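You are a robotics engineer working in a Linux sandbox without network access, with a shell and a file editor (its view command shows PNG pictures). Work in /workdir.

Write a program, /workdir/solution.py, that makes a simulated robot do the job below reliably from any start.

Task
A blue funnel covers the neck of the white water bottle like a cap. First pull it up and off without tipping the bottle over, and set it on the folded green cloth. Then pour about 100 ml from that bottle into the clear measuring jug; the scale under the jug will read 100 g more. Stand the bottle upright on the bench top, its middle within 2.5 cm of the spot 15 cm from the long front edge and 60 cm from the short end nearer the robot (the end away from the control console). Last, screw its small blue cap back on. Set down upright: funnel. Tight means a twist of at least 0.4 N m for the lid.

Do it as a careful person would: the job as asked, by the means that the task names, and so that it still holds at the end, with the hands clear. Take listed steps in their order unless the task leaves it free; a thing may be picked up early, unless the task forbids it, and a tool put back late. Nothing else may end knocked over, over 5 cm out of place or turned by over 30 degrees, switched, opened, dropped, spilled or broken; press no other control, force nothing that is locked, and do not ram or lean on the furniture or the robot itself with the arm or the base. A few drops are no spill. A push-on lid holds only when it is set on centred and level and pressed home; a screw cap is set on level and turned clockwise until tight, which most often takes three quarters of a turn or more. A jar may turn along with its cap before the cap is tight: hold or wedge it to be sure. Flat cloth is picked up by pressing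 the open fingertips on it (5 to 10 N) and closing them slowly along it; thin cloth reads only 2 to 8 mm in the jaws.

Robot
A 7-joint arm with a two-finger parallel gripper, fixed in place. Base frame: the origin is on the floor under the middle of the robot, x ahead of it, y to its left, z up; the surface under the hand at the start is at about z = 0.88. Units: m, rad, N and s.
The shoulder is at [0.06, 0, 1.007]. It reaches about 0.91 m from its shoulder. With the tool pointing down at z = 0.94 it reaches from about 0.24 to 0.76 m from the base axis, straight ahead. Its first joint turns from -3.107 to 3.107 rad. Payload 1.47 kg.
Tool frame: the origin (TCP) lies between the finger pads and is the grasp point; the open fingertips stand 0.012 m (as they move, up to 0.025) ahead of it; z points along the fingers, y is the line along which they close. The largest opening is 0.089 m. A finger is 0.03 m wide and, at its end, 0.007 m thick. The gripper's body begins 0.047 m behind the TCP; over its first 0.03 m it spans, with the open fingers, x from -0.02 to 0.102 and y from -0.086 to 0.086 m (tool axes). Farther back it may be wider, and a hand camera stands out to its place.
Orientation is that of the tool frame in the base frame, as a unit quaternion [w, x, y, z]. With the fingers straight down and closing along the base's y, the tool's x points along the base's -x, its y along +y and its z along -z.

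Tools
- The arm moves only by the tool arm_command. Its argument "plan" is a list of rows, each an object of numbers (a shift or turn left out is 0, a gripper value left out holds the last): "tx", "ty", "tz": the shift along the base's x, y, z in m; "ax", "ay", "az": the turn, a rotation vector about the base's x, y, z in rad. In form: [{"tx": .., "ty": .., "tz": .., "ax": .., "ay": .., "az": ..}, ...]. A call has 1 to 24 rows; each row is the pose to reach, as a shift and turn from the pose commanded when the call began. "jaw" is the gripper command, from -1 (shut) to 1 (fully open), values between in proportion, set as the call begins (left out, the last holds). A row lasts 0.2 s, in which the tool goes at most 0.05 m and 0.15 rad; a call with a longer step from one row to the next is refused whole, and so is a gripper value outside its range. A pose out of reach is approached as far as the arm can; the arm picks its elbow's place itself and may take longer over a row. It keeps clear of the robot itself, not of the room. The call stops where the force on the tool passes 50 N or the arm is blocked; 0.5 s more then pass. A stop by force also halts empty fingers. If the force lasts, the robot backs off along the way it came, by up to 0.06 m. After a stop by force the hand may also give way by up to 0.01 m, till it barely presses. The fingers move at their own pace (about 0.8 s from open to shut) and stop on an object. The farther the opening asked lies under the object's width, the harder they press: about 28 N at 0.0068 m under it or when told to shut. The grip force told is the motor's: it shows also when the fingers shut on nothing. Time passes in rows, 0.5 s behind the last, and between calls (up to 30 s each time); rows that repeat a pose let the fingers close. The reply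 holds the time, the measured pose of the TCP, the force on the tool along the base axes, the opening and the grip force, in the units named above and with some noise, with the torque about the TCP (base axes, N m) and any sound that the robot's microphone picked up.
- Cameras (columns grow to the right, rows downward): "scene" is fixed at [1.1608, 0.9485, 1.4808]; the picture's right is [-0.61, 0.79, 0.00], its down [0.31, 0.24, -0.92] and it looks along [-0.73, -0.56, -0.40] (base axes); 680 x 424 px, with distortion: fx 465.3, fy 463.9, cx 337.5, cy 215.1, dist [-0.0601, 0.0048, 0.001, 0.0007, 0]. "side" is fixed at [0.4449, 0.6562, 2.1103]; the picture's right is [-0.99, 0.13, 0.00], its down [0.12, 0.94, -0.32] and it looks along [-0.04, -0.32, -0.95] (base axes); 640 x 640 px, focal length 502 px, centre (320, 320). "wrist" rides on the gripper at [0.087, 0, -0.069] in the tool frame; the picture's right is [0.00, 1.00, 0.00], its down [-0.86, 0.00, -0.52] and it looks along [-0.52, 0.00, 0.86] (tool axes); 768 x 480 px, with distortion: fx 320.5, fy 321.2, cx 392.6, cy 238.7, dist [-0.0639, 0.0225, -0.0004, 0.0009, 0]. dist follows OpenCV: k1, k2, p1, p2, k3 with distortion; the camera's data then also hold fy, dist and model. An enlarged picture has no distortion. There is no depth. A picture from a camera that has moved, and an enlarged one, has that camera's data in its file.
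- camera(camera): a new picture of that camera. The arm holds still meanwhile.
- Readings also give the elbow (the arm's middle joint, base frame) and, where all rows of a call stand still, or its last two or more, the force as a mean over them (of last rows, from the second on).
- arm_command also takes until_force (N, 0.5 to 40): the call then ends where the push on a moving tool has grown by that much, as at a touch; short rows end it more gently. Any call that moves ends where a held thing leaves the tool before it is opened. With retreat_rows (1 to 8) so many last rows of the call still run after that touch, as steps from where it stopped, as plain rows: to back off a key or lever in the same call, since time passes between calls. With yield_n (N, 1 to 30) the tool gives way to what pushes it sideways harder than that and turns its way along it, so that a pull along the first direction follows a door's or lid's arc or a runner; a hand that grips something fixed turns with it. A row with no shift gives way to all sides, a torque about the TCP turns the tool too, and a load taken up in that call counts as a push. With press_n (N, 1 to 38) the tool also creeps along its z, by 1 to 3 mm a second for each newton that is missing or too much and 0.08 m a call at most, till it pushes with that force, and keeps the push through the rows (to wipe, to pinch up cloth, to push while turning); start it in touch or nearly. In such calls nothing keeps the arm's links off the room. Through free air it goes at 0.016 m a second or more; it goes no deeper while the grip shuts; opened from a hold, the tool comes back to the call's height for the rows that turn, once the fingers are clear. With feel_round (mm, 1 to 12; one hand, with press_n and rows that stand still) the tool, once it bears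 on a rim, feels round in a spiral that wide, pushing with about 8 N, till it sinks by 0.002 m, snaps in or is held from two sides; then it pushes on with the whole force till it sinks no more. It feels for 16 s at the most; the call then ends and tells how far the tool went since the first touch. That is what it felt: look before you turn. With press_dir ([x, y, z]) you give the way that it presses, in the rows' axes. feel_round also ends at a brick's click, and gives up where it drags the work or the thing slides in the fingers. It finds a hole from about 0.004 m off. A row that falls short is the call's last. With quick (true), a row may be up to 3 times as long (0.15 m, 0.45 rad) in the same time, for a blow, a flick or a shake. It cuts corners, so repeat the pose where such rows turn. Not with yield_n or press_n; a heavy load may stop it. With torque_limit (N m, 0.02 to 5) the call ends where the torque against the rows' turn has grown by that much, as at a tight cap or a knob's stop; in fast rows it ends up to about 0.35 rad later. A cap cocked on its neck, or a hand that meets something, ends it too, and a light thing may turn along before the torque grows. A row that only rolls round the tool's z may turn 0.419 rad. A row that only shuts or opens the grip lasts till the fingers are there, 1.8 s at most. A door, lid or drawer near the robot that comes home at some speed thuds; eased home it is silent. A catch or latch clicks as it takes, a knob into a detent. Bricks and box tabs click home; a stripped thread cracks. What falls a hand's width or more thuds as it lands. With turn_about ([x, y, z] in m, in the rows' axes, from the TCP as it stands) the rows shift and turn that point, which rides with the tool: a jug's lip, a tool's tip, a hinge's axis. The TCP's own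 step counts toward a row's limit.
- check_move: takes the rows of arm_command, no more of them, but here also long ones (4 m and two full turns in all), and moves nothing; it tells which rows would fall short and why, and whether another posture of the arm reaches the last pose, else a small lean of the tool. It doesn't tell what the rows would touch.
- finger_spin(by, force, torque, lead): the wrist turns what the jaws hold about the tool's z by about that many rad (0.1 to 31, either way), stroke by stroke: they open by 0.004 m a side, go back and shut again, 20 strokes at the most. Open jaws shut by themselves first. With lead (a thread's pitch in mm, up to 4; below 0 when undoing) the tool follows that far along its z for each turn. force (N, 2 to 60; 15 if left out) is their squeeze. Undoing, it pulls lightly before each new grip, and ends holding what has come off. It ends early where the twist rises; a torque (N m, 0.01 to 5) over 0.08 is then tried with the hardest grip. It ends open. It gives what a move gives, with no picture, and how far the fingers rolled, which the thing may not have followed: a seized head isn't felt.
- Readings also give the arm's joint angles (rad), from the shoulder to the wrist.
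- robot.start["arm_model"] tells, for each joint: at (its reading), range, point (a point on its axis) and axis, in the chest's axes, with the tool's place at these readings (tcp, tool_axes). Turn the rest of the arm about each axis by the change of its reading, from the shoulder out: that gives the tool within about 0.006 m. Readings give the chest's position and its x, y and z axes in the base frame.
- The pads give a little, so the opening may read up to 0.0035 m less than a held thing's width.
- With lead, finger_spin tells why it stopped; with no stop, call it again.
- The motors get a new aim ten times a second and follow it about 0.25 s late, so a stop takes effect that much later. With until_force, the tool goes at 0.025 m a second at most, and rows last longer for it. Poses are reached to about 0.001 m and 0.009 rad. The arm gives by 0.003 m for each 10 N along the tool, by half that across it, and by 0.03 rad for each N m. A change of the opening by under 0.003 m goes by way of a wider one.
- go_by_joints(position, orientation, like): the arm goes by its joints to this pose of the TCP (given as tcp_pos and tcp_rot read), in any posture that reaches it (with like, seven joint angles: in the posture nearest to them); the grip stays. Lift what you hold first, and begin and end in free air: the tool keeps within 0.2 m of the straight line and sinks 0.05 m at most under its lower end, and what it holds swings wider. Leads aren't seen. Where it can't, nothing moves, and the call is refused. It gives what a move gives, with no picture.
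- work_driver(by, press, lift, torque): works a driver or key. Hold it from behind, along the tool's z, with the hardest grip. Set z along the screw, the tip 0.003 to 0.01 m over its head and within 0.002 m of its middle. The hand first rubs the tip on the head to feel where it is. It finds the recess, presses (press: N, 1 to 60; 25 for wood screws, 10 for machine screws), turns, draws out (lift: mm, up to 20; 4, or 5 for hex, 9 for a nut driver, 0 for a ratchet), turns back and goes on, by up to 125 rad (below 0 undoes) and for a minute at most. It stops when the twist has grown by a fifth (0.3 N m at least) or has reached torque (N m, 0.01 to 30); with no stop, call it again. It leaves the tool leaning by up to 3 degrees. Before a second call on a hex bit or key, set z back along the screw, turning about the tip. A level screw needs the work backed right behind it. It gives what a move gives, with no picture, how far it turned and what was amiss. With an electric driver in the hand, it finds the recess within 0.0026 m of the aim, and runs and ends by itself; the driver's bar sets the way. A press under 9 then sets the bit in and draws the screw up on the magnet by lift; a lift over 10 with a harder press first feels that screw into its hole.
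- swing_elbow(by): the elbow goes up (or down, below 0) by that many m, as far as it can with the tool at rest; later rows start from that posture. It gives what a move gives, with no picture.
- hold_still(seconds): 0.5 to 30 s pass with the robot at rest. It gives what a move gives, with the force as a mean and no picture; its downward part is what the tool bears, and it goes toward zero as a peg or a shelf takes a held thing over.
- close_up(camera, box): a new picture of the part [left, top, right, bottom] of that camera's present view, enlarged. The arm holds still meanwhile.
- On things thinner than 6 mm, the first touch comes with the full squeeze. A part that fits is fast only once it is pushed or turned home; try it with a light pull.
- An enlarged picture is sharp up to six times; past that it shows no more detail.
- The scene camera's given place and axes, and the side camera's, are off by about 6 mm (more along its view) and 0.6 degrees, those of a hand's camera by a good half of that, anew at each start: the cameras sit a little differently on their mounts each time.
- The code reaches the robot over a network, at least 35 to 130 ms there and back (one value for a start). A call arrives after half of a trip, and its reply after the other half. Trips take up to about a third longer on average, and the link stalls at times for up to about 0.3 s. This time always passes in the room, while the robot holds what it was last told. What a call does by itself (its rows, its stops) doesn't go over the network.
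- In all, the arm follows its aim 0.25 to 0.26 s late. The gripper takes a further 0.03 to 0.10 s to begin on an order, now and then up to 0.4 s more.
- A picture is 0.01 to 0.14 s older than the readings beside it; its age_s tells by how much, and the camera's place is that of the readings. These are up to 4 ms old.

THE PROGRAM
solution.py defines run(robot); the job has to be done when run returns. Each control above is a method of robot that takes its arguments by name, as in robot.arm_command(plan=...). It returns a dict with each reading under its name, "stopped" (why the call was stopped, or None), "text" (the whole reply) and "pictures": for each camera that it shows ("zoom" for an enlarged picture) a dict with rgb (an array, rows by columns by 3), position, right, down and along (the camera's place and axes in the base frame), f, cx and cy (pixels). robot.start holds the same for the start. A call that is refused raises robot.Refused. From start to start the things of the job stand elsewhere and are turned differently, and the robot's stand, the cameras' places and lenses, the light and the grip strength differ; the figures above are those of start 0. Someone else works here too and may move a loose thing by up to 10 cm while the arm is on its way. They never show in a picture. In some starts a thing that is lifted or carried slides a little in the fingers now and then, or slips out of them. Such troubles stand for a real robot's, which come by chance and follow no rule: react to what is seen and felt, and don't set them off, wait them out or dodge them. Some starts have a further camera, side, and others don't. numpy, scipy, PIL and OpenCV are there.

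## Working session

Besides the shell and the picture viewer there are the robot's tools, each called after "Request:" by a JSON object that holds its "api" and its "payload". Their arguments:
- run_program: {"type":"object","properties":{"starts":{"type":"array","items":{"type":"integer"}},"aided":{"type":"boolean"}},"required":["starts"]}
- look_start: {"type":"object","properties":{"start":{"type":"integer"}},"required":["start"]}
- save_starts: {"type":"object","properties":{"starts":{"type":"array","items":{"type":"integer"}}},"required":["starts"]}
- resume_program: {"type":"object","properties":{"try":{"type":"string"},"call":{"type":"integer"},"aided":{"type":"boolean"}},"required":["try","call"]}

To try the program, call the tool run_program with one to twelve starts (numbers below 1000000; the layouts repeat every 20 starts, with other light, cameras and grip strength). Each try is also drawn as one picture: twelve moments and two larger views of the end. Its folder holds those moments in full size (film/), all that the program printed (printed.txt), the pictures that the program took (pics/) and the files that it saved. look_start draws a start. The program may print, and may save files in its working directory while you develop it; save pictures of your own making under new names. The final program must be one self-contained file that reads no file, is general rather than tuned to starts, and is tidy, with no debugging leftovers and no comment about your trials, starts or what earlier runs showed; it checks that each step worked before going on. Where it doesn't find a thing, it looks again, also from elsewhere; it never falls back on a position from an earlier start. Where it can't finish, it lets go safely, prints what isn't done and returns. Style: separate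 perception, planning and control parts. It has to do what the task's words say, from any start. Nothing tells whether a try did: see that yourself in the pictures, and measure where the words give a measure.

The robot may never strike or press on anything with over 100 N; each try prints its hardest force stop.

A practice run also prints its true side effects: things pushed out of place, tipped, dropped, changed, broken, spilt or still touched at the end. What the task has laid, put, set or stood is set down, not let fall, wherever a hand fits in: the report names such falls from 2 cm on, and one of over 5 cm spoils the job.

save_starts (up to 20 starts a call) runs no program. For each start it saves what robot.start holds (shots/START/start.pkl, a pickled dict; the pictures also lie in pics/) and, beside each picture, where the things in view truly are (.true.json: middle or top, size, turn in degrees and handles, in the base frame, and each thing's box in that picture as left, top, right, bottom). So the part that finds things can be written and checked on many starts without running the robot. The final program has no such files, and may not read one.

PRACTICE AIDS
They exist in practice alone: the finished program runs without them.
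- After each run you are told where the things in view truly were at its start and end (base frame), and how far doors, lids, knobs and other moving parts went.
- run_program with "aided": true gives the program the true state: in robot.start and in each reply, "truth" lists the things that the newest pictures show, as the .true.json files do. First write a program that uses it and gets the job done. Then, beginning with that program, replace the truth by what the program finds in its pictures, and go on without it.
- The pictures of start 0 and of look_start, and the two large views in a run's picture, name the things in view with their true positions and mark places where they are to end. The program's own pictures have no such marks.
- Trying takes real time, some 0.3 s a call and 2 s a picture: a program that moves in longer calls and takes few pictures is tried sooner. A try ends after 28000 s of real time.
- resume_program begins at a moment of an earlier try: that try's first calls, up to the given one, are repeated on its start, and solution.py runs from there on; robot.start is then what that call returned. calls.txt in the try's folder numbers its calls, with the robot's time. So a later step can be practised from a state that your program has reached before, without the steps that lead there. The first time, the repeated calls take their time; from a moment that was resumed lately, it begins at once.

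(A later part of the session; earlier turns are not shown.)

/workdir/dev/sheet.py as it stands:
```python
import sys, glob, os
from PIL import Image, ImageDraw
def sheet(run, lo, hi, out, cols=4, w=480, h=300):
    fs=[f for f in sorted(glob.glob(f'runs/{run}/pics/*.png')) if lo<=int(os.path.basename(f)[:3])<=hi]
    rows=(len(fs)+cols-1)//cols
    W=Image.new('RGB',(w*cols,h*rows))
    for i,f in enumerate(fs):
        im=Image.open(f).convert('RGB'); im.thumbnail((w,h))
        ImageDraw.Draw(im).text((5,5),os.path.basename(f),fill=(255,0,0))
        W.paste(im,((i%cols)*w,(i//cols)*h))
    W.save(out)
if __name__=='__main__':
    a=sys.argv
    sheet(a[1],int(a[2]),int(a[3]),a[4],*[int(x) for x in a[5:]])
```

View /tmp/drops.png

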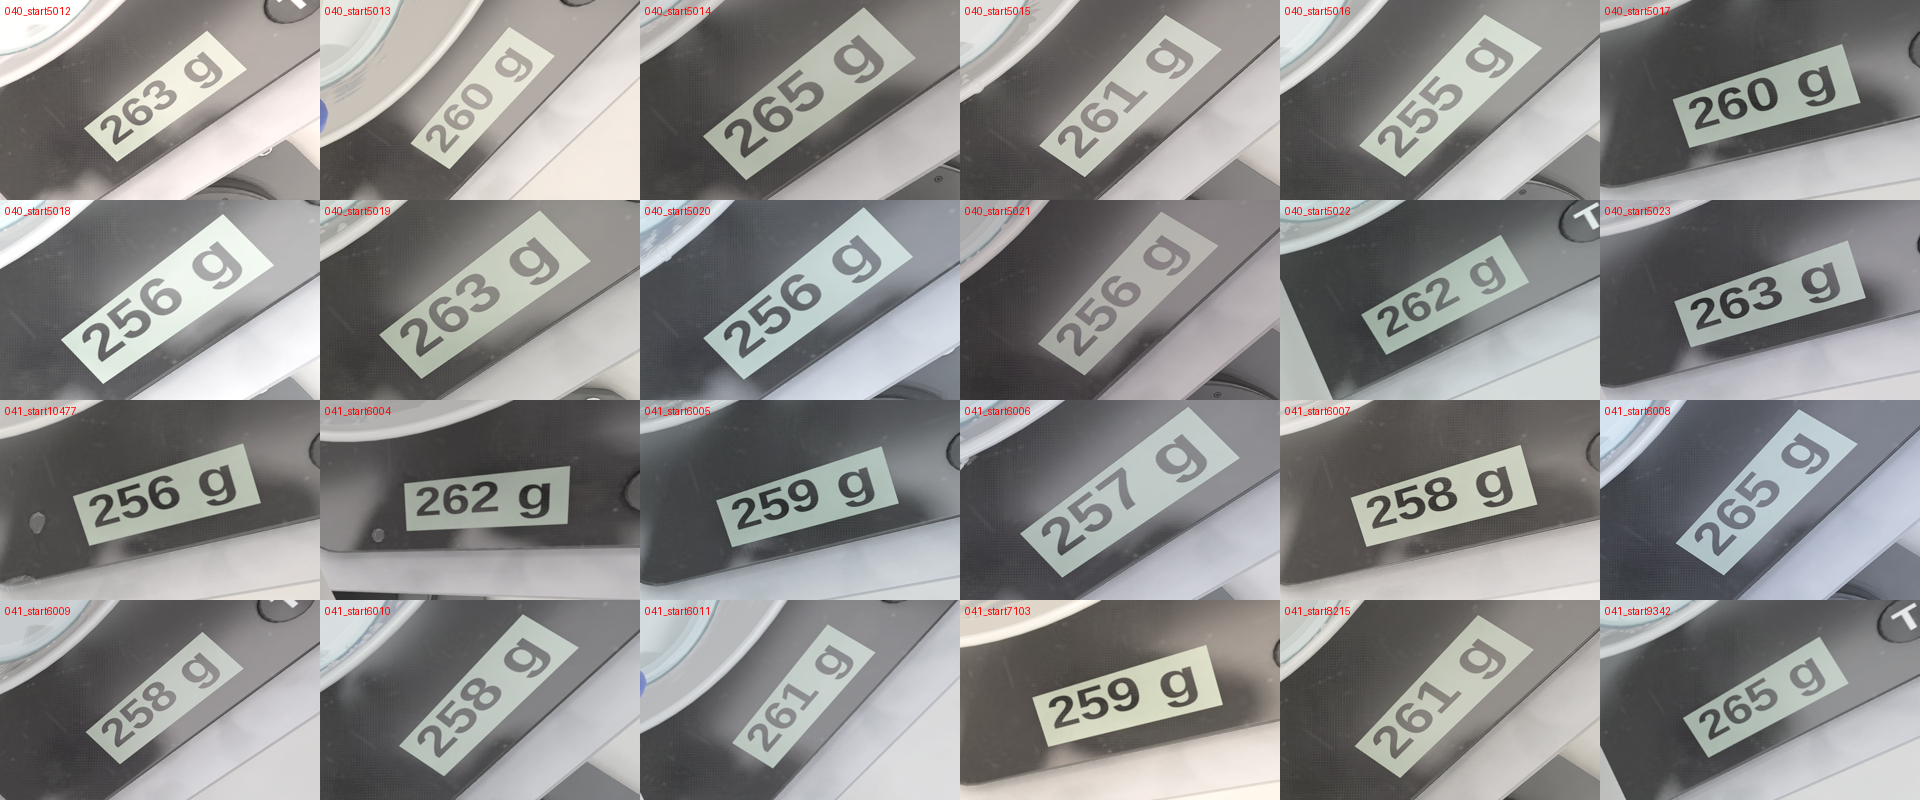

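```bash
cd /workdir; for r in 6008 10477 9342; do echo $r; ls runs/041_start$r/pics/*.png | xargs -n1 basename | sed 's/.png//' | tr '\n' ' '; echo; done; python3 dev/sheet.py 041_start6008 76 190 /tmp/s1.png 7 274 172; python3 dev/sheet.py 041_start10477 74 125 /tmp/s2.png 5 384 240; cut -c1-40 runs/041_start9342/calls.txt | tail -110 | awk '{printf "%s:%s:%s  ", $1,$2,$4}'
```

```text
6008
000_scene 000_side 000_wrist 006_wrist 010_wrist 013_wrist 017_wrist 020_wrist 025_wrist 027_wrist 030_wrist 040_wrist 047_wrist 054_wrist 055_zoom 058_wrist 063_wrist 065_wrist 069_wrist 074_wrist 076_wrist 079_wrist 091_wrist 092_zoom 095_wrist 100_wrist 102_wrist 106_wrist 111_wrist 113_wrist 123_wrist 124_zoom 128_wrist 132_wrist 135_wrist 138_wrist 143_wrist 145_wrist 156_wrist 157_zoom 161_wrist 165_wrist 167_wrist 171_wrist 175_wrist 177_wrist 180_wrist 182_wrist 184_wrist 186_wrist 188_wrist 192_wrist 196_wrist 197_zoom 201_zoom 204_zoom 207_zoom 210_zoom 213_zoom 216_zoom 219_zoom 223_zoom 226_zoom 229_zoom 232_zoom 235_zoom 238_zoom 241_zoom 245_zoom 248_zoom 251_zoom 254_zoom 257_zoom 261_zoom 269_wrist 276_wrist 279_wrist 283_wrist 289_zoom 292_zoom 294_wrist 304_zoom 307_zoom 318_zoom 328_zoom 332_zoom 353_zoom 356_zoom 377_wrist 
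10477
000_scene 000_side 000_wrist 003_wrist 007_wrist 010_wrist 014_wrist 018_wrist 021_wrist 025_wrist 028_wrist 033_wrist 035_wrist 037_wrist 047_wrist 054_wrist 060_wrist 061_zoom 065_wrist 070_wrist 072_wrist 076_wrist 081_wrist 083_wrist 095_wrist 096_zoom 099_wrist 104_wrist 106_wrist 110_wrist 114_wrist 117_wrist 119_wrist 121_wrist 123_wrist 125_wrist 127_wrist 132_wrist 136_wrist 137_zoom 140_zoom 143_zoom 146_zoom 149_zoom 152_zoom 156_zoom 159_zoom 162_zoom 165_zoom 168_zoom 171_zoom 175_zoom 178_zoom 181_zoom 184_zoom 187_zoom 192_zoom 197_wrist 204_wrist 207_wrist 212_wrist 217_zoom 220_zoom 223_wrist 229_zoom 233_zoom 239_zoom 250_zoom 253_zoom 274_zoom 278_zoom 303_zoom 307_zoom 327_wrist 
9342
000_scene 000_side 000_wrist 003_wrist 007_wrist 010_wrist 014_wrist 018_wrist 021_wrist 025_wrist 029_wrist 034_wrist 036_wrist 039_wrist 049_wrist 057_wrist 063_wrist 064_zoom 068_wrist 073_wrist 075_wrist 079_wrist 084_wrist 086_wrist 088_wrist 090_wrist 093_wrist 095_wrist 097_wrist 101_wrist 106_wrist 107_zoom 110_zoom 113_zoom 116_zoom 120_zoom 123_zoom 126_zoom 129_zoom 132_zoom 136_zoom 139_zoom 142_zoom 145_zoom 148_zoom 152_zoom 155_zoom 158_zoom 163_zoom 169_wrist 175_wrist 179_wrist 183_wrist 188_zoom 192_zoom 194_wrist 204_zoom 207_zoom 213_zoom 223_zoom 227_zoom 246_zoom 250_zoom 275_zoom 278_zoom 297_zoom 301_zoom 325_zoom 328_zoom 351_wrist 
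204:308.9:hold_still  205:310.5:arm_command  206:316.5:arm_command  207:318.2:arm_command  208:319.6:arm_command  209:320.9:arm_command  210:321.1:check_move  211:322.7:arm_command  212:325.9:go_by_joints  213:327.1:hold_still  214:327.2:check_move  215:328.7:arm_command  216:328.9:close_up  217:334.6:arm_command  218:335.7:arm_command  219:335.9:close_up  220:337.8:arm_command  221:339.2:arm_command  222:340.5:arm_command  223:342.2:arm_command  224:344.1:arm_command  225:345.9:arm_command  226:348.4:arm_command  227:350.2:arm_command  228:352.1:arm_command  229:354.0:arm_command  230:355.8:arm_command  231:360.5:arm_command  232:361.8:arm_command  233:363.2:arm_command  234:365.0:arm_command  235:366.5:arm_command  236:367.7:arm_command  237:369.3:arm_command  238:373.2:go_by_joints  239:374.3:hold_still  240:374.4:check_move  241:375.9:arm_command  242:376.0:close_up  243:381.8:arm_command  244:382.9:arm_command  245:383.0:close_up  246:384.1:arm_command  247:385.6:arm_command  248:386.9:arm_command  249:388.6:arm_command  250:390.2:arm_command  251:391.4:hold_still  252:393.0:arm_command  253:394.6:arm_command  254:396.2:arm_command  255:397.6:arm_command  256:398.9:arm_command  257:399.1:check_move  258:400.7:arm_command  259:404.5:go_by_joints  260:405.6:hold_still  261:405.8:check_move  262:407.2:arm_command  263:407.4:close_up  264:413.2:arm_command  265:414.3:arm_command  266:414.4:close_up  267:416.3:arm_command  268:417.8:arm_command  269:419.0:arm_command  270:420.8:arm_command  271:422.6:arm_command  272:424.5:arm_command  273:427.1:arm_command  274:429.5:arm_command  275:431.3:arm_command  276:433.2:arm_command  277:435.0:arm_command  278:440.2:arm_command  279:441.8:arm_command  280:443.0:arm_command  281:444.3:arm_command  282:446.0:arm_command  283:446.1:check_move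  284:447.8:arm_command  285:451.6:go_by_joints  286:452.8:hold_still  287:452.9:check_move  288:454.3:arm_command  289:454.5:close_up  290:460.5:arm_command  291:461.5:arm_command  292:461.7:close_up  293:463.6:arm_command  294:465.1:arm_command  295:466.4:arm_command  296:467.6:arm_command  297:468.9:arm_command  298:470.6:arm_command  299:472.5:arm_command  300:474.6:arm_command  301:476.4:arm_command  302:478.3:arm_command  303:480.2:arm_command  304:482.0:arm_command  305:483.2:arm_command  306:484.4:arm_command  307:485.7:arm_command  308:487.8:arm_command  309:487.9:check_move  310:489.6:arm_command  311:493.4:go_by_joints  312:494.7:hold_still  313:494.8:camera  
```

View /tmp/s1.png

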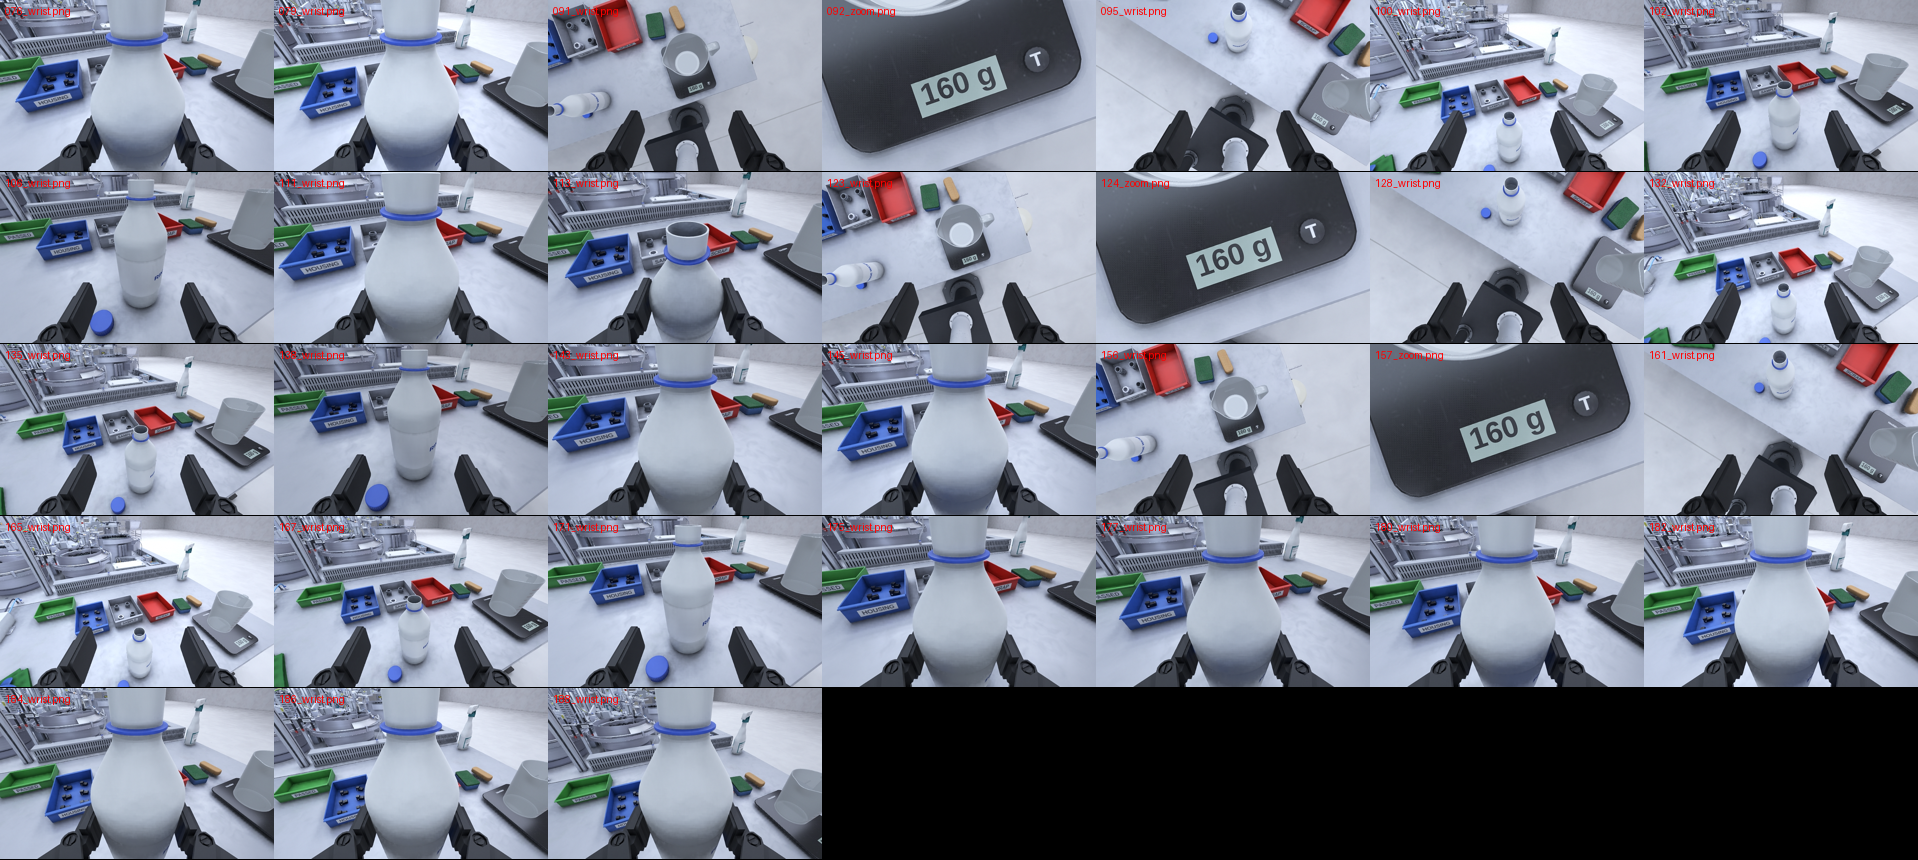

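View /tmp/s2.png

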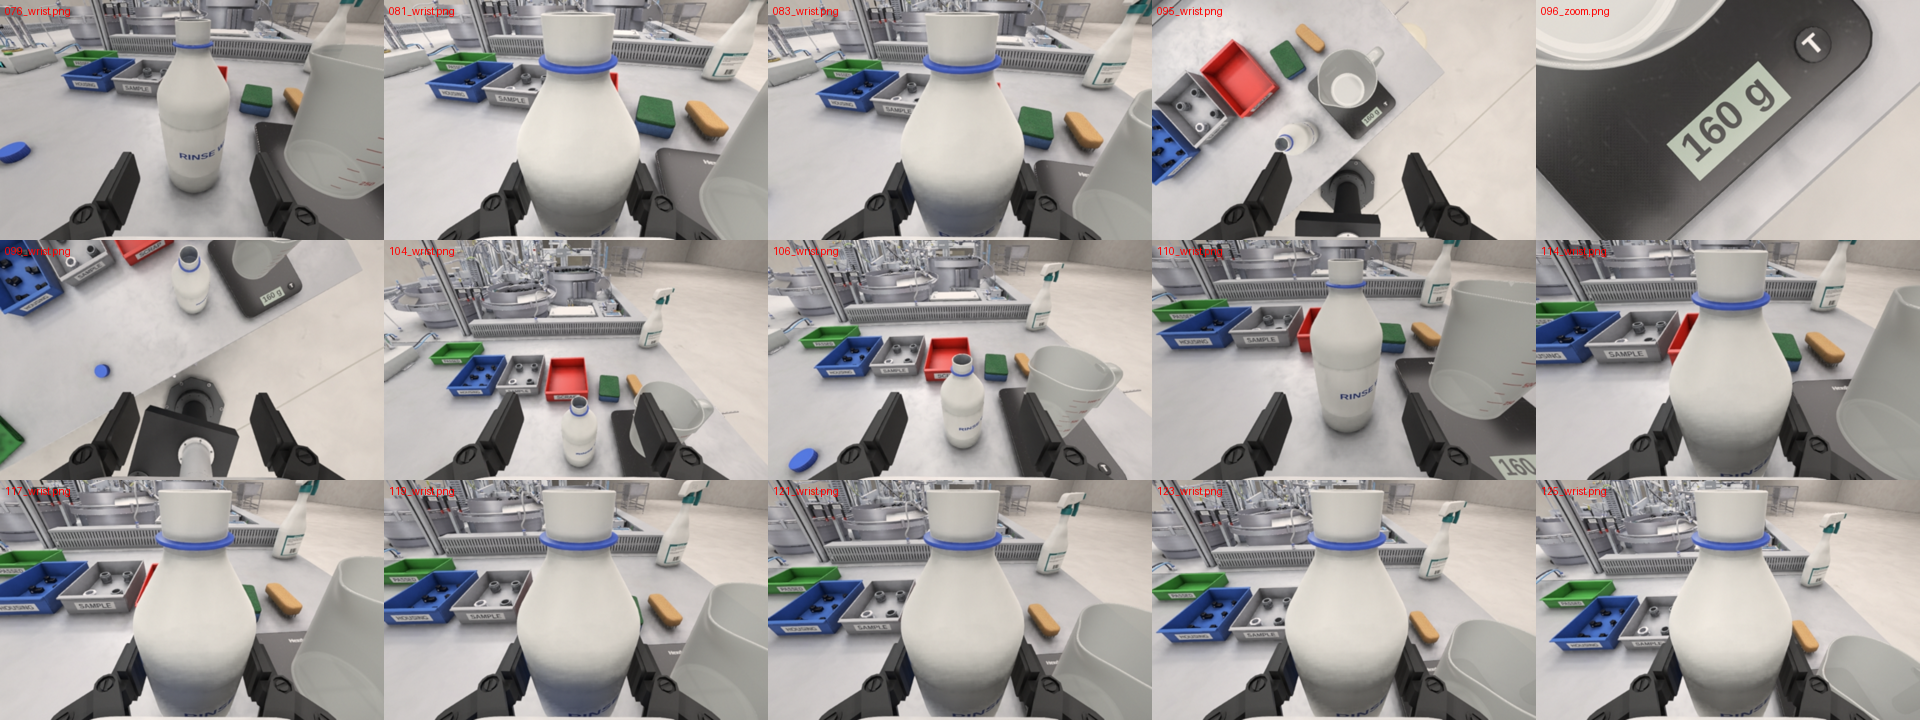

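```bash
cd /workdir; ls src; grep -n "def " src/e_*.py | head -50; sed -n '/def bear_down/,/^class Eye/p' solution.py | head -130; cat dev/spy.py | head -60; cat x.sh build.sh
```

```text
a_head.py
b_pic.py
c_things.py
d_plan.py
e_ctl.py
f_job.py
13:    def __init__(self, robot):
18:    def pose(self):
22:    def joints(self):
26:    def opening(self):
30:    def _row(change):
33:    def _rows(self, poses, origin):
42:    def is_at(self, pose, distance, angle):
45:    def send(self, route, step=0.045, angle=0.14, settle=0, **options):
59:    def move(self, *route, step=0.045, angle=0.14, settle=2, **options):
67:    def creep(self, *route):
71:    def trim(self, pose):
78:    def touch_down(self, depth, force):
82:    def can_go(self, route):
85:    def jump(self, pose, joints):
96:    def rest(self, seconds):
101:    def set_jaws(self, opening):
105:    def ease_sideways(self):
111:    def twist(self, angle, pace, axis=-UP, **options):
117:    def wind_back(self, wrist):
121:    def twist_gripped(self, angle, force, torque):
129:    def twist_pressed(self, angle, force, torque):
149:    def _change(self, by):
158:    def __init__(self, robot, arm):
162:    def look(self):
167:    def zoom(self, point, radius):

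# ---------------------------------------------------------------- development wrapper
import time as _t, traceback as _tb, pickle as _pk
np.set_printoptions(precision=4,suppress=True,linewidth=220)
_log=open('log.txt','w',buffering=1); _n=[0]; _truth={}
def wrap(a): return (a+np.pi)%(2*np.pi)-np.pi
def L(*a): print(*a,file=_log)
class _Spy:
    def __init__(s,r): s._r=r; s.start=r.start; s.Refused=r.Refused
    def __getattr__(s,name):
        f=getattr(s._r,name)
        def g(**k):
            try: r=f(**k)
            except Exception as e: L('  REFUSED',name,e); raise
            _n[0]+=1
            opt={a:b for a,b in k.items() if a not in('plan','position','orientation','like')}
            if 'tcp_pos' in r:
                ex={a:b for a,b in r.items() if a not in('stopped','text','clock','tcp_pos','tcp_rot','ft_force','torque','gripper_width','grip_force','joint angles','elbow','chest position','chest axes','truth','pictures','mean force',"joints allow a turn about the tool's z of")}
                L(f' {_n[0]}',name[:5],len(k.get('plan',[])),opt or '',r['clock'],(r['stopped'] or '')[:48],r['tcp_pos'],'F',r.get('mean force',r['ft_force']),'T',r['torque'],'lean',np.round(np.degrees(pose_of(r)[1][:2,2]),1) if pose_of(r)[1][2,2]<-.98 else '','w',r['gripper_width'],'q',np.round(r['joint angles'],1),ex or '')
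            elif name=='check_move': L(f' {_n[0]} check',r['text'][:150])
            else: L(f' {_n[0]}',name)
            for t in r.get('truth',[]):
                c=t.get('centre',t.get('top')); o=_truth.get(t['name'])
                if t['name'] in('funnel','lid','rinse water bottle','measuring jug','folded cleaning cloth','kitchen scale') and (o is None or norm(np.subtract(c,o[0]))>.0005 or abs(t.get('tilt',0)-o[1])>1):
                    _truth[t['name']]=(c,t.get('tilt',0)); L('     TRUTH',t['name'],c,'yaw',t.get('yaw'),'tilt',t.get('tilt'))
            return r
        return g
def _wrap(name):
    f=globals()[name]
    def g(*a,**k):
        r=f(*a,**k); L('   >',name,r); return r
    globals()[name]=g
    for k,v in FINDERS.items():
        if v is f: FINDERS[k]=g
for _x in [x for x in globals() if x.startswith('find_') and x!='find_round']+['read_scale']: _wrap(_x)
def _wrapm(name):
    f=getattr(Job,name)
    def g(s,*a,**k):
        L('==',name,*[x for x in a if isinstance(x,str)])
        if name not in('search','enter','choose'): _save(s,name)
        try: r=f(s,*a,**k)
        except Trouble as e: L('!!',name,e); raise
        except Exception as e: L('!!',name,'CRASH',_tb.format_exc()); raise
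        if isinstance(r,Way): L('   way',round(r.margin,2),np.round(r.first,1),(round(np.degrees(wrap(r.choice.toward-bearing(-r.choice.front)))),round(np.degrees(r.choice.azimuth-r.choice.toward))) if isinstance(r.choice,Pour) else '')
        return r
    setattr(Job,name,g)
for _x in 'survey move_funnel check_funnel pour_water pick_bottle tip_out stand_bottle shift_cap pick_cap set_cap_on screw_cap run_cap_down tighten_cap let_go search enter choose'.split():
    if hasattr(Job,_x): _wrapm(_x)
_meta=[]
_pinit=Picture.__init__
def _pi(s,data,readings,mount,balance=None):
    _pinit(s,data,readings,mount,balance)
    _meta.append((_n[0],{k:readings[k] for k in('tcp_pos','tcp_rot','gripper_width')},mount,s.balance)); _pk.dump(_meta,open('meta.pkl','wb'))
Picture.__init__=_pi
def _save(s,name):
    d={k:v for k,v in vars(s).items() if k not in('robot','arm','eye','model','hold')}
    _pk.dump((d,s.eye.latest.mount,s.hold and vars(s.hold),s.robot.start.get('arm_model') and {k:s.robot.start[k] for k in('arm_model','chest position')}),open(f'state_{_n[0]}.pkl','wb'))
def _resumed(robot,start,state=None):
    st=_pk.load(open(f'/workdir/shots/{start%20}/start.pkl','rb'))
    class R: pass
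#!/bin/sh
cd /workdir; cat src/*.py dev/spy.py dev/$1.py > solution.py; python3 -m py_compile solution.py
#!/bin/sh
# ./build.sh dev -> with logging wrapper; ./build.sh -> final
cd /workdir; cat src/*.py > solution.py; [ "$1" = dev ] && cat dev/spy.py >> solution.py; python3 -m py_compile solution.py && wc -l solution.py
```

```bash
cd /workdir; sed -n 40,156p src/e_ctl.py; sed -n 60,80p dev/spy.py
```

```text
        return rows

    def is_at(self, pose, distance, angle):
        return norm(self.pose[0] - pose[0]) < distance and norm(turn_vector(self.pose[1] @ pose[1].T)) < angle

    def send(self, route, step=0.045, angle=0.14, settle=0, **options):
        """Goes along a route as far as it can; gives the reason if the robot stopped it."""
        origin, path = self.pose, []
        for start, end in zip([origin] + route, route):
            path += steps_between(start, end, step, angle)
        path += route[-1:] * settle
        for first in range(0, len(path), MOST_ROWS):
            part = path[first:first + MOST_ROWS]
            self.readings = self.robot.arm_command(plan=self._rows(part, origin), **options)
            if self.readings["stopped"] or not self.is_at(part[-1], 0.015, 0.1):
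                break
            origin = part[-1]
        return self.readings["stopped"]

    def move(self, *route, step=0.045, angle=0.14, settle=2, **options):
        stopped = self.send(list(route), step, angle, settle, **options)
        if not stopped and self.is_at(route[-1], 0.015, 0.1) and not self.is_at(route[-1], 0.005, 0.05):
            self.rest(0.5)
            stopped = self.send(list(route[-1:]), step, angle, settle, **options)
        if stopped or not self.is_at(route[-1], 0.005, 0.05):
            raise Trouble(f"a move did not arrive ({stopped or 'out of reach'})")

    def creep(self, *route):
        """A slow move that gives up at the lightest touch."""
        self.move(*route, step=0.005, until_force=2.5)

    def trim(self, pose):
        """Goes to a pose, and again until the tool stands as near to it as the joints allow."""
        for _ in range(4):
            self.move(pose, step=0.02)
            if apart(self.pose[0], pose[0]) < 0.0005:
                break

    def touch_down(self, depth, force):
        """Sinks until the hand or what it holds meets something; tells whether it did."""
        return bool(self.send([shifted(self.pose, -depth * UP)], step=0.002, until_force=force))

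    def can_go(self, route):
        return "every row is in reach" in self.robot.check_move(plan=self._rows(route[:MOST_ROWS], self.pose))["text"]

    def jump(self, pose, joints):
        """Goes to a pose and posture by the joints; tells whether it got there."""
        x, y, z, w = Rotation.from_matrix(pose[1]).as_quat().tolist()
        try:
            self.readings = self.robot.go_by_joints(position=pose[0].tolist(), orientation=[w, x, y, z],
                                                    like=joints.tolist())
        except self.robot.Refused:
            return False
        self.rest(0.5)
        return self.is_at(pose, 0.01, 0.05)

    def rest(self, seconds):
        """Holds still; gives the mean force on the tool."""
        self.readings = self.robot.hold_still(seconds=seconds)
        return np.array(self.readings["mean force"])

    def set_jaws(self, opening):
        self.readings = self.robot.arm_command(plan=[{}] * 3, jaw=2 * opening / FULL_OPENING - 1)
        return self.opening

    def ease_sideways(self):
        """Gives way to a sideways push, such as a grip that closed off centre."""
        push = at_height(self.rest(0.5), 0.0)
        if norm(push) > 1.0:
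            self.send([shifted(self.pose, np.clip(ARM_GIVE * push, -0.003, 0.003))], settle=1)

    def twist(self, angle, pace, axis=-UP, **options):
        """Turns the downward tool clockwise by pace a row; tells whether the torque limit ended the turn."""
        turns = np.linspace(0, angle, int(abs(angle) / pace) + 2)[1:]
        self.readings = self.robot.arm_command(plan=[self._row(np.r_[0, 0, 0, axis * a]) for a in turns], **options)
        return "torque" in (self.readings["stopped"] or "")

    def wind_back(self, wrist):
        """Turns the free, downward tool till the last joint reads this angle."""
        self.twist(wrist - self.joints[6], 0.35)

    def twist_gripped(self, angle, force, torque):
        """Turns what the jaws hold while pressing on it; tells whether it met the torque."""
        self.readings = self.robot.arm_command(plan=[{}] * 5, press_n=force)
        met = self.twist(angle, 0.25, press_n=force, torque_limit=torque)
        while (push := self.readings["ft_force"][2]) > 4.0:
            self.readings = self.robot.arm_command(plan=[{"tz": min(2 * ARM_GIVE * push, 0.02)}] * 2)
        return met

    def twist_pressed(self, angle, force, torque):
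        """Turns what the upright fingertips touch by pressing hard on it; tells whether it met the torque.

        The arm bends under the load, so the commanded pose has to lead the tool, both in place and in lean.
        """
        axis, lead, wanted = self.pose[1][:, 2], np.zeros(6), np.r_[-0.007 * UP, 0, 0, 0]
        for _ in range(10):
            push = self._change(wanted - lead)
            lead, lean = wanted, np.cross(self.pose[1][:, 2], -UP)
            if self.readings["stopped"]:
                return False
            if push[2] < 3.0 or (abs(push[2] - force) < 1.0 and norm(push[:2]) < 1.5 and norm(lean) < 0.012):
                break
            next_force = min(force, push[2] + 12, (push[2] + 2 * force) / 3)
            wanted = (lead + np.r_[ARM_GIVE * push[:2], 0, lean]) * min(next_force / push[2], 2.5)
        met = self.twist(angle, 0.04, turn(lead[3:]) @ axis, torque_limit=torque)
        if not self.readings["stopped"]:
            self._change(-lead)
        return met

    def _change(self, by):
        """Shifts and turns the commanded pose; gives the force on the tool after it."""
        self.readings = self.robot.arm_command(plan=[self._row(by * share) for share in (0.33, 0.67, 1, 1, 1, 1)])
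        return np.array(self.readings.get("mean force", self.readings["ft_force"]))


class Eye:
    """Takes pictures with the wrist camera."""
    class R: pass
    r=R(); r.start=st; job=Job(r); job.robot=job.arm.robot=job.eye.robot=robot
    job.arm.rest(.5)
    if state:
        d,m,h,am=_pk.load(open(state,'rb')); vars(job).update(d); job.eye.latest.mount[:]=m; job.hold=h and BottleHold(**h)
        if am: job.model=ArmModel(am)
    job.eye.look()
    return job
_run=run
def run(robot):
    t=_t.time()
    try: _run(_Spy(robot))
    except SystemExit: pass
    L('real',round(_t.time()-t))
```

```bash
cd /workdir; cat > solution.py <<'E'
def run(robot):
    print(robot.start["stopped"], robot.start["ft_force"], robot.start["tcp_pos"], robot.start["gripper_width"], robot.start["clock"])
E
sed -n 215,240p runs/040_start5012/calls.txt
```

```text
215 306.5 s hold_still
216 306.5 s check_move
217 307.9 s arm_command
218 308.0 s close_up
219 313.6 s arm_command
220 314.6 s arm_command
221 314.7 s close_up
222 316.5 s arm_command
223 317.9 s arm_command
224 319.6 s arm_command
225 321.4 s arm_command
226 323.2 s arm_command
227 325.5 s arm_command
228 327.3 s arm_command
229 328.6 s arm_command
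230 330.3 s arm_command
231 331.4 s hold_still
232 332.6 s arm_command
233 333.8 s arm_command
234 334.9 s arm_command
235 336.5 s arm_command
236 336.6 s check_move
237 338.2 s arm_command
238 342.6 s go_by_joints
239 343.7 s hold_still
240 343.8 s check_move
```

Request:
{"api": "resume_program", "payload": {"try": "040_start5012", "call": 227}}

```text
start 5012: the program ran to its end; ended at 325 s after 0 calls; force stops 0; side effects: rinse bottle/cap is still touched; picture: runs/042_start5012/film.png
truly, at the start (base frame, m): funnel middle [0.472, -0.295, 1.069], turned 1.0 degrees; folded cleaning cloth middle [0.875, 0.198, 0.89], turned -128.0 degrees; rinse water bottle middle [0.462, -0.295, 0.974], turned 1.0 degrees; measuring jug middle [0.299, -0.461, 0.97], turned -135.0 degrees; bench top top [0.849, 0.0, 0.88], turned -135.0 degrees; kitchen scale middle [0.297, -0.438, 0.889], turned -135.0 degrees
truly, at the end (base frame, m): funnel middle [0.879, 0.207, 0.963], turned 56.0 degrees; folded cleaning cloth middle [0.875, 0.198, 0.89], turned -128.0 degrees; rinse water bottle middle [0.548, -0.204, 0.974], turned -11.0 degrees; measuring jug middle [0.299, -0.461, 0.97], turned -135.0 degrees; bench top top [0.849, 0.0, 0.88], turned -135.0 degrees; lid middle [0.549, -0.203, 1.064], turned -148.0 degrees; valve body middle [0.704, -0.364, 0.895], turned -118.0 degrees; valve body middle [0.746, -0.322, 0.894], turned -135.0 degrees; sample tray middle [0.757, -0.375, 0.902], turned -135.0 degrees; scrap tray middle [0.622, -0.467, 0.902], turned -135.0 degrees; connector housing middle [0.813, -0.245, 0.891], turned -132.0 degrees; valve body middle [0.764, -0.424, 0.895], turned -84.0 degrees; connector housing middle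 [0.854, -0.203, 0.891], turned -144.0 degrees; valve body middle [0.806, -0.382, 0.895], turned -101.0 degrees; connector housing middle [0.849, -0.28, 0.891], turned -150.0 degrees; sponge middle [0.488, -0.53, 0.896]
truly, parts that move: kitchen scale tare button slides from 0 (shut) to 2 (open) mm: -0 at the start, -0 to -0 on the way, -0 at the end; seal test button slides from 0 (shut) to 4 (open) mm: -0 at the start, -0 to -0 on the way, -0 at the end; pressure plate slides from 0 (shut) to 52 (open) mm: 0 at the start, 0 to 0 on the way, 0 at the end; sealing screw turns from 0 (shut) to 1980 (open) degrees: 0 at the start, 0 to 0 on the way, 0 at the end
None [-3.6, -3.1, 31.9] [0.5438, -0.2064, 1.0945] 0.0174 324.6
```

```bash
cd /workdir; ./build.sh; md5sum solution.py dev/final_040.py
```

```text
1768 solution.py
1ea16eac5f80d48ed2f7072a011aebda  solution.py
1ea16eac5f80d48ed2f7072a011aebda  dev/final_040.py
```

```bash
cd /workdir; cat > solution.py <<'E'
def run(robot):
    print(robot.start["stopped"], robot.start["ft_force"], robot.start["tcp_pos"], robot.start["gripper_width"], robot.start["clock"])
E
```

```text
(no output)
```

Request:
{"api": "resume_program", "payload": {"try": "040_start5012", "call": 229}}

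```text
start 5012: the program ran to its end; ended at 329 s after 0 calls; force stops 0; side effects: rinse bottle/cap is still touched; picture: runs/043_start5012/film.png
truly, at the start (base frame, m): funnel middle [0.472, -0.295, 1.069], turned 1.0 degrees; folded cleaning cloth middle [0.875, 0.198, 0.89], turned -128.0 degrees; rinse water bottle middle [0.462, -0.295, 0.974], turned 1.0 degrees; measuring jug middle [0.299, -0.461, 0.97], turned -135.0 degrees; bench top top [0.849, 0.0, 0.88], turned -135.0 degrees; kitchen scale middle [0.297, -0.438, 0.889], turned -135.0 degrees
truly, at the end (base frame, m): funnel middle [0.879, 0.207, 0.963], turned 56.0 degrees; folded cleaning cloth middle [0.875, 0.198, 0.89], turned -128.0 degrees; rinse water bottle middle [0.546, -0.204, 0.974], turned -11.0 degrees; measuring jug middle [0.299, -0.461, 0.97], turned -135.0 degrees; bench top top [0.849, 0.0, 0.88], turned -135.0 degrees; lid middle [0.546, -0.204, 1.064], turned -148.0 degrees; valve body middle [0.704, -0.364, 0.895], turned -118.0 degrees; valve body middle [0.746, -0.322, 0.894], turned -135.0 degrees; scrap tray middle [0.622, -0.467, 0.902], turned -135.0 degrees; sample tray middle [0.757, -0.375, 0.902], turned -135.0 degrees; connector housing middle [0.813, -0.245, 0.891], turned -132.0 degrees; valve body middle [0.764, -0.424, 0.895], turned -84.0 degrees; connector housing middle [0.854, -0.203, 0.891], turned -144.0 degrees; valve body middle [0.806, -0.382, 0.895], turned -101.0 degrees; connector housing middle [0.849, -0.28, 0.891], turned -150.0 degrees; sponge middle [0.488, -0.53, 0.896]
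None [1.7, -2.3, 9.1] [0.5396, -0.2071, 1.0571] 0.0706 328.8
```

```bash
cd /workdir; ./build.sh; md5sum solution.py dev/final_040.py; cmp solution.py runs/041_start6004/solution.py && echo same as tried; grep -n -E "open\(|pickle|truth|start[0-9]|TODO|debug" solution.py
```

```text
1768 solution.py
1ea16eac5f80d48ed2f7072a011aebda  solution.py
1ea16eac5f80d48ed2f7072a011aebda  dev/final_040.py
same as tried
```

```bash
cd /workdir; ls runs/043_start5012 runs/043_start5012/* runs/040_start5012/film; python3 - <<'E'
from PIL import Image
W=Image.new('RGB',(1280,800))
for i,r in enumerate(('042','043')):
    W.paste(Image.open(f'runs/{r}_start5012/film.png').convert('RGB').crop((0,Image.open(f'runs/{r}_start5012/film.png').size[1]-400,1280,Image.open(f'runs/{r}_start5012/film.png').size[1])),(0,400*i))
W.save('/tmp/r.png')
E
```

```text
runs/043_start5012/calls.txt
runs/043_start5012/film.png
runs/043_start5012/printed.txt
runs/043_start5012/solution.py

runs/040_start5012/film:
00_0s.png
01_21s.png
02_65s.png
03_88s.png
04_107s.png
05_130s.png
06_171s.png
07_203s.png
08_240s.png
09_285s.png
10_335s.png
11_387s.png

runs/043_start5012:
calls.txt
film
film.png
printed.txt
solution.py

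runs/043_start5012/film:
00_322s.png
01_322s.png
02_322s.png
03_322s.png
04_322s.png
05_322s.png
06_329s.png
07_329s.png
08_329s.png
09_329s.png
10_329s.png
11_329s.png
```

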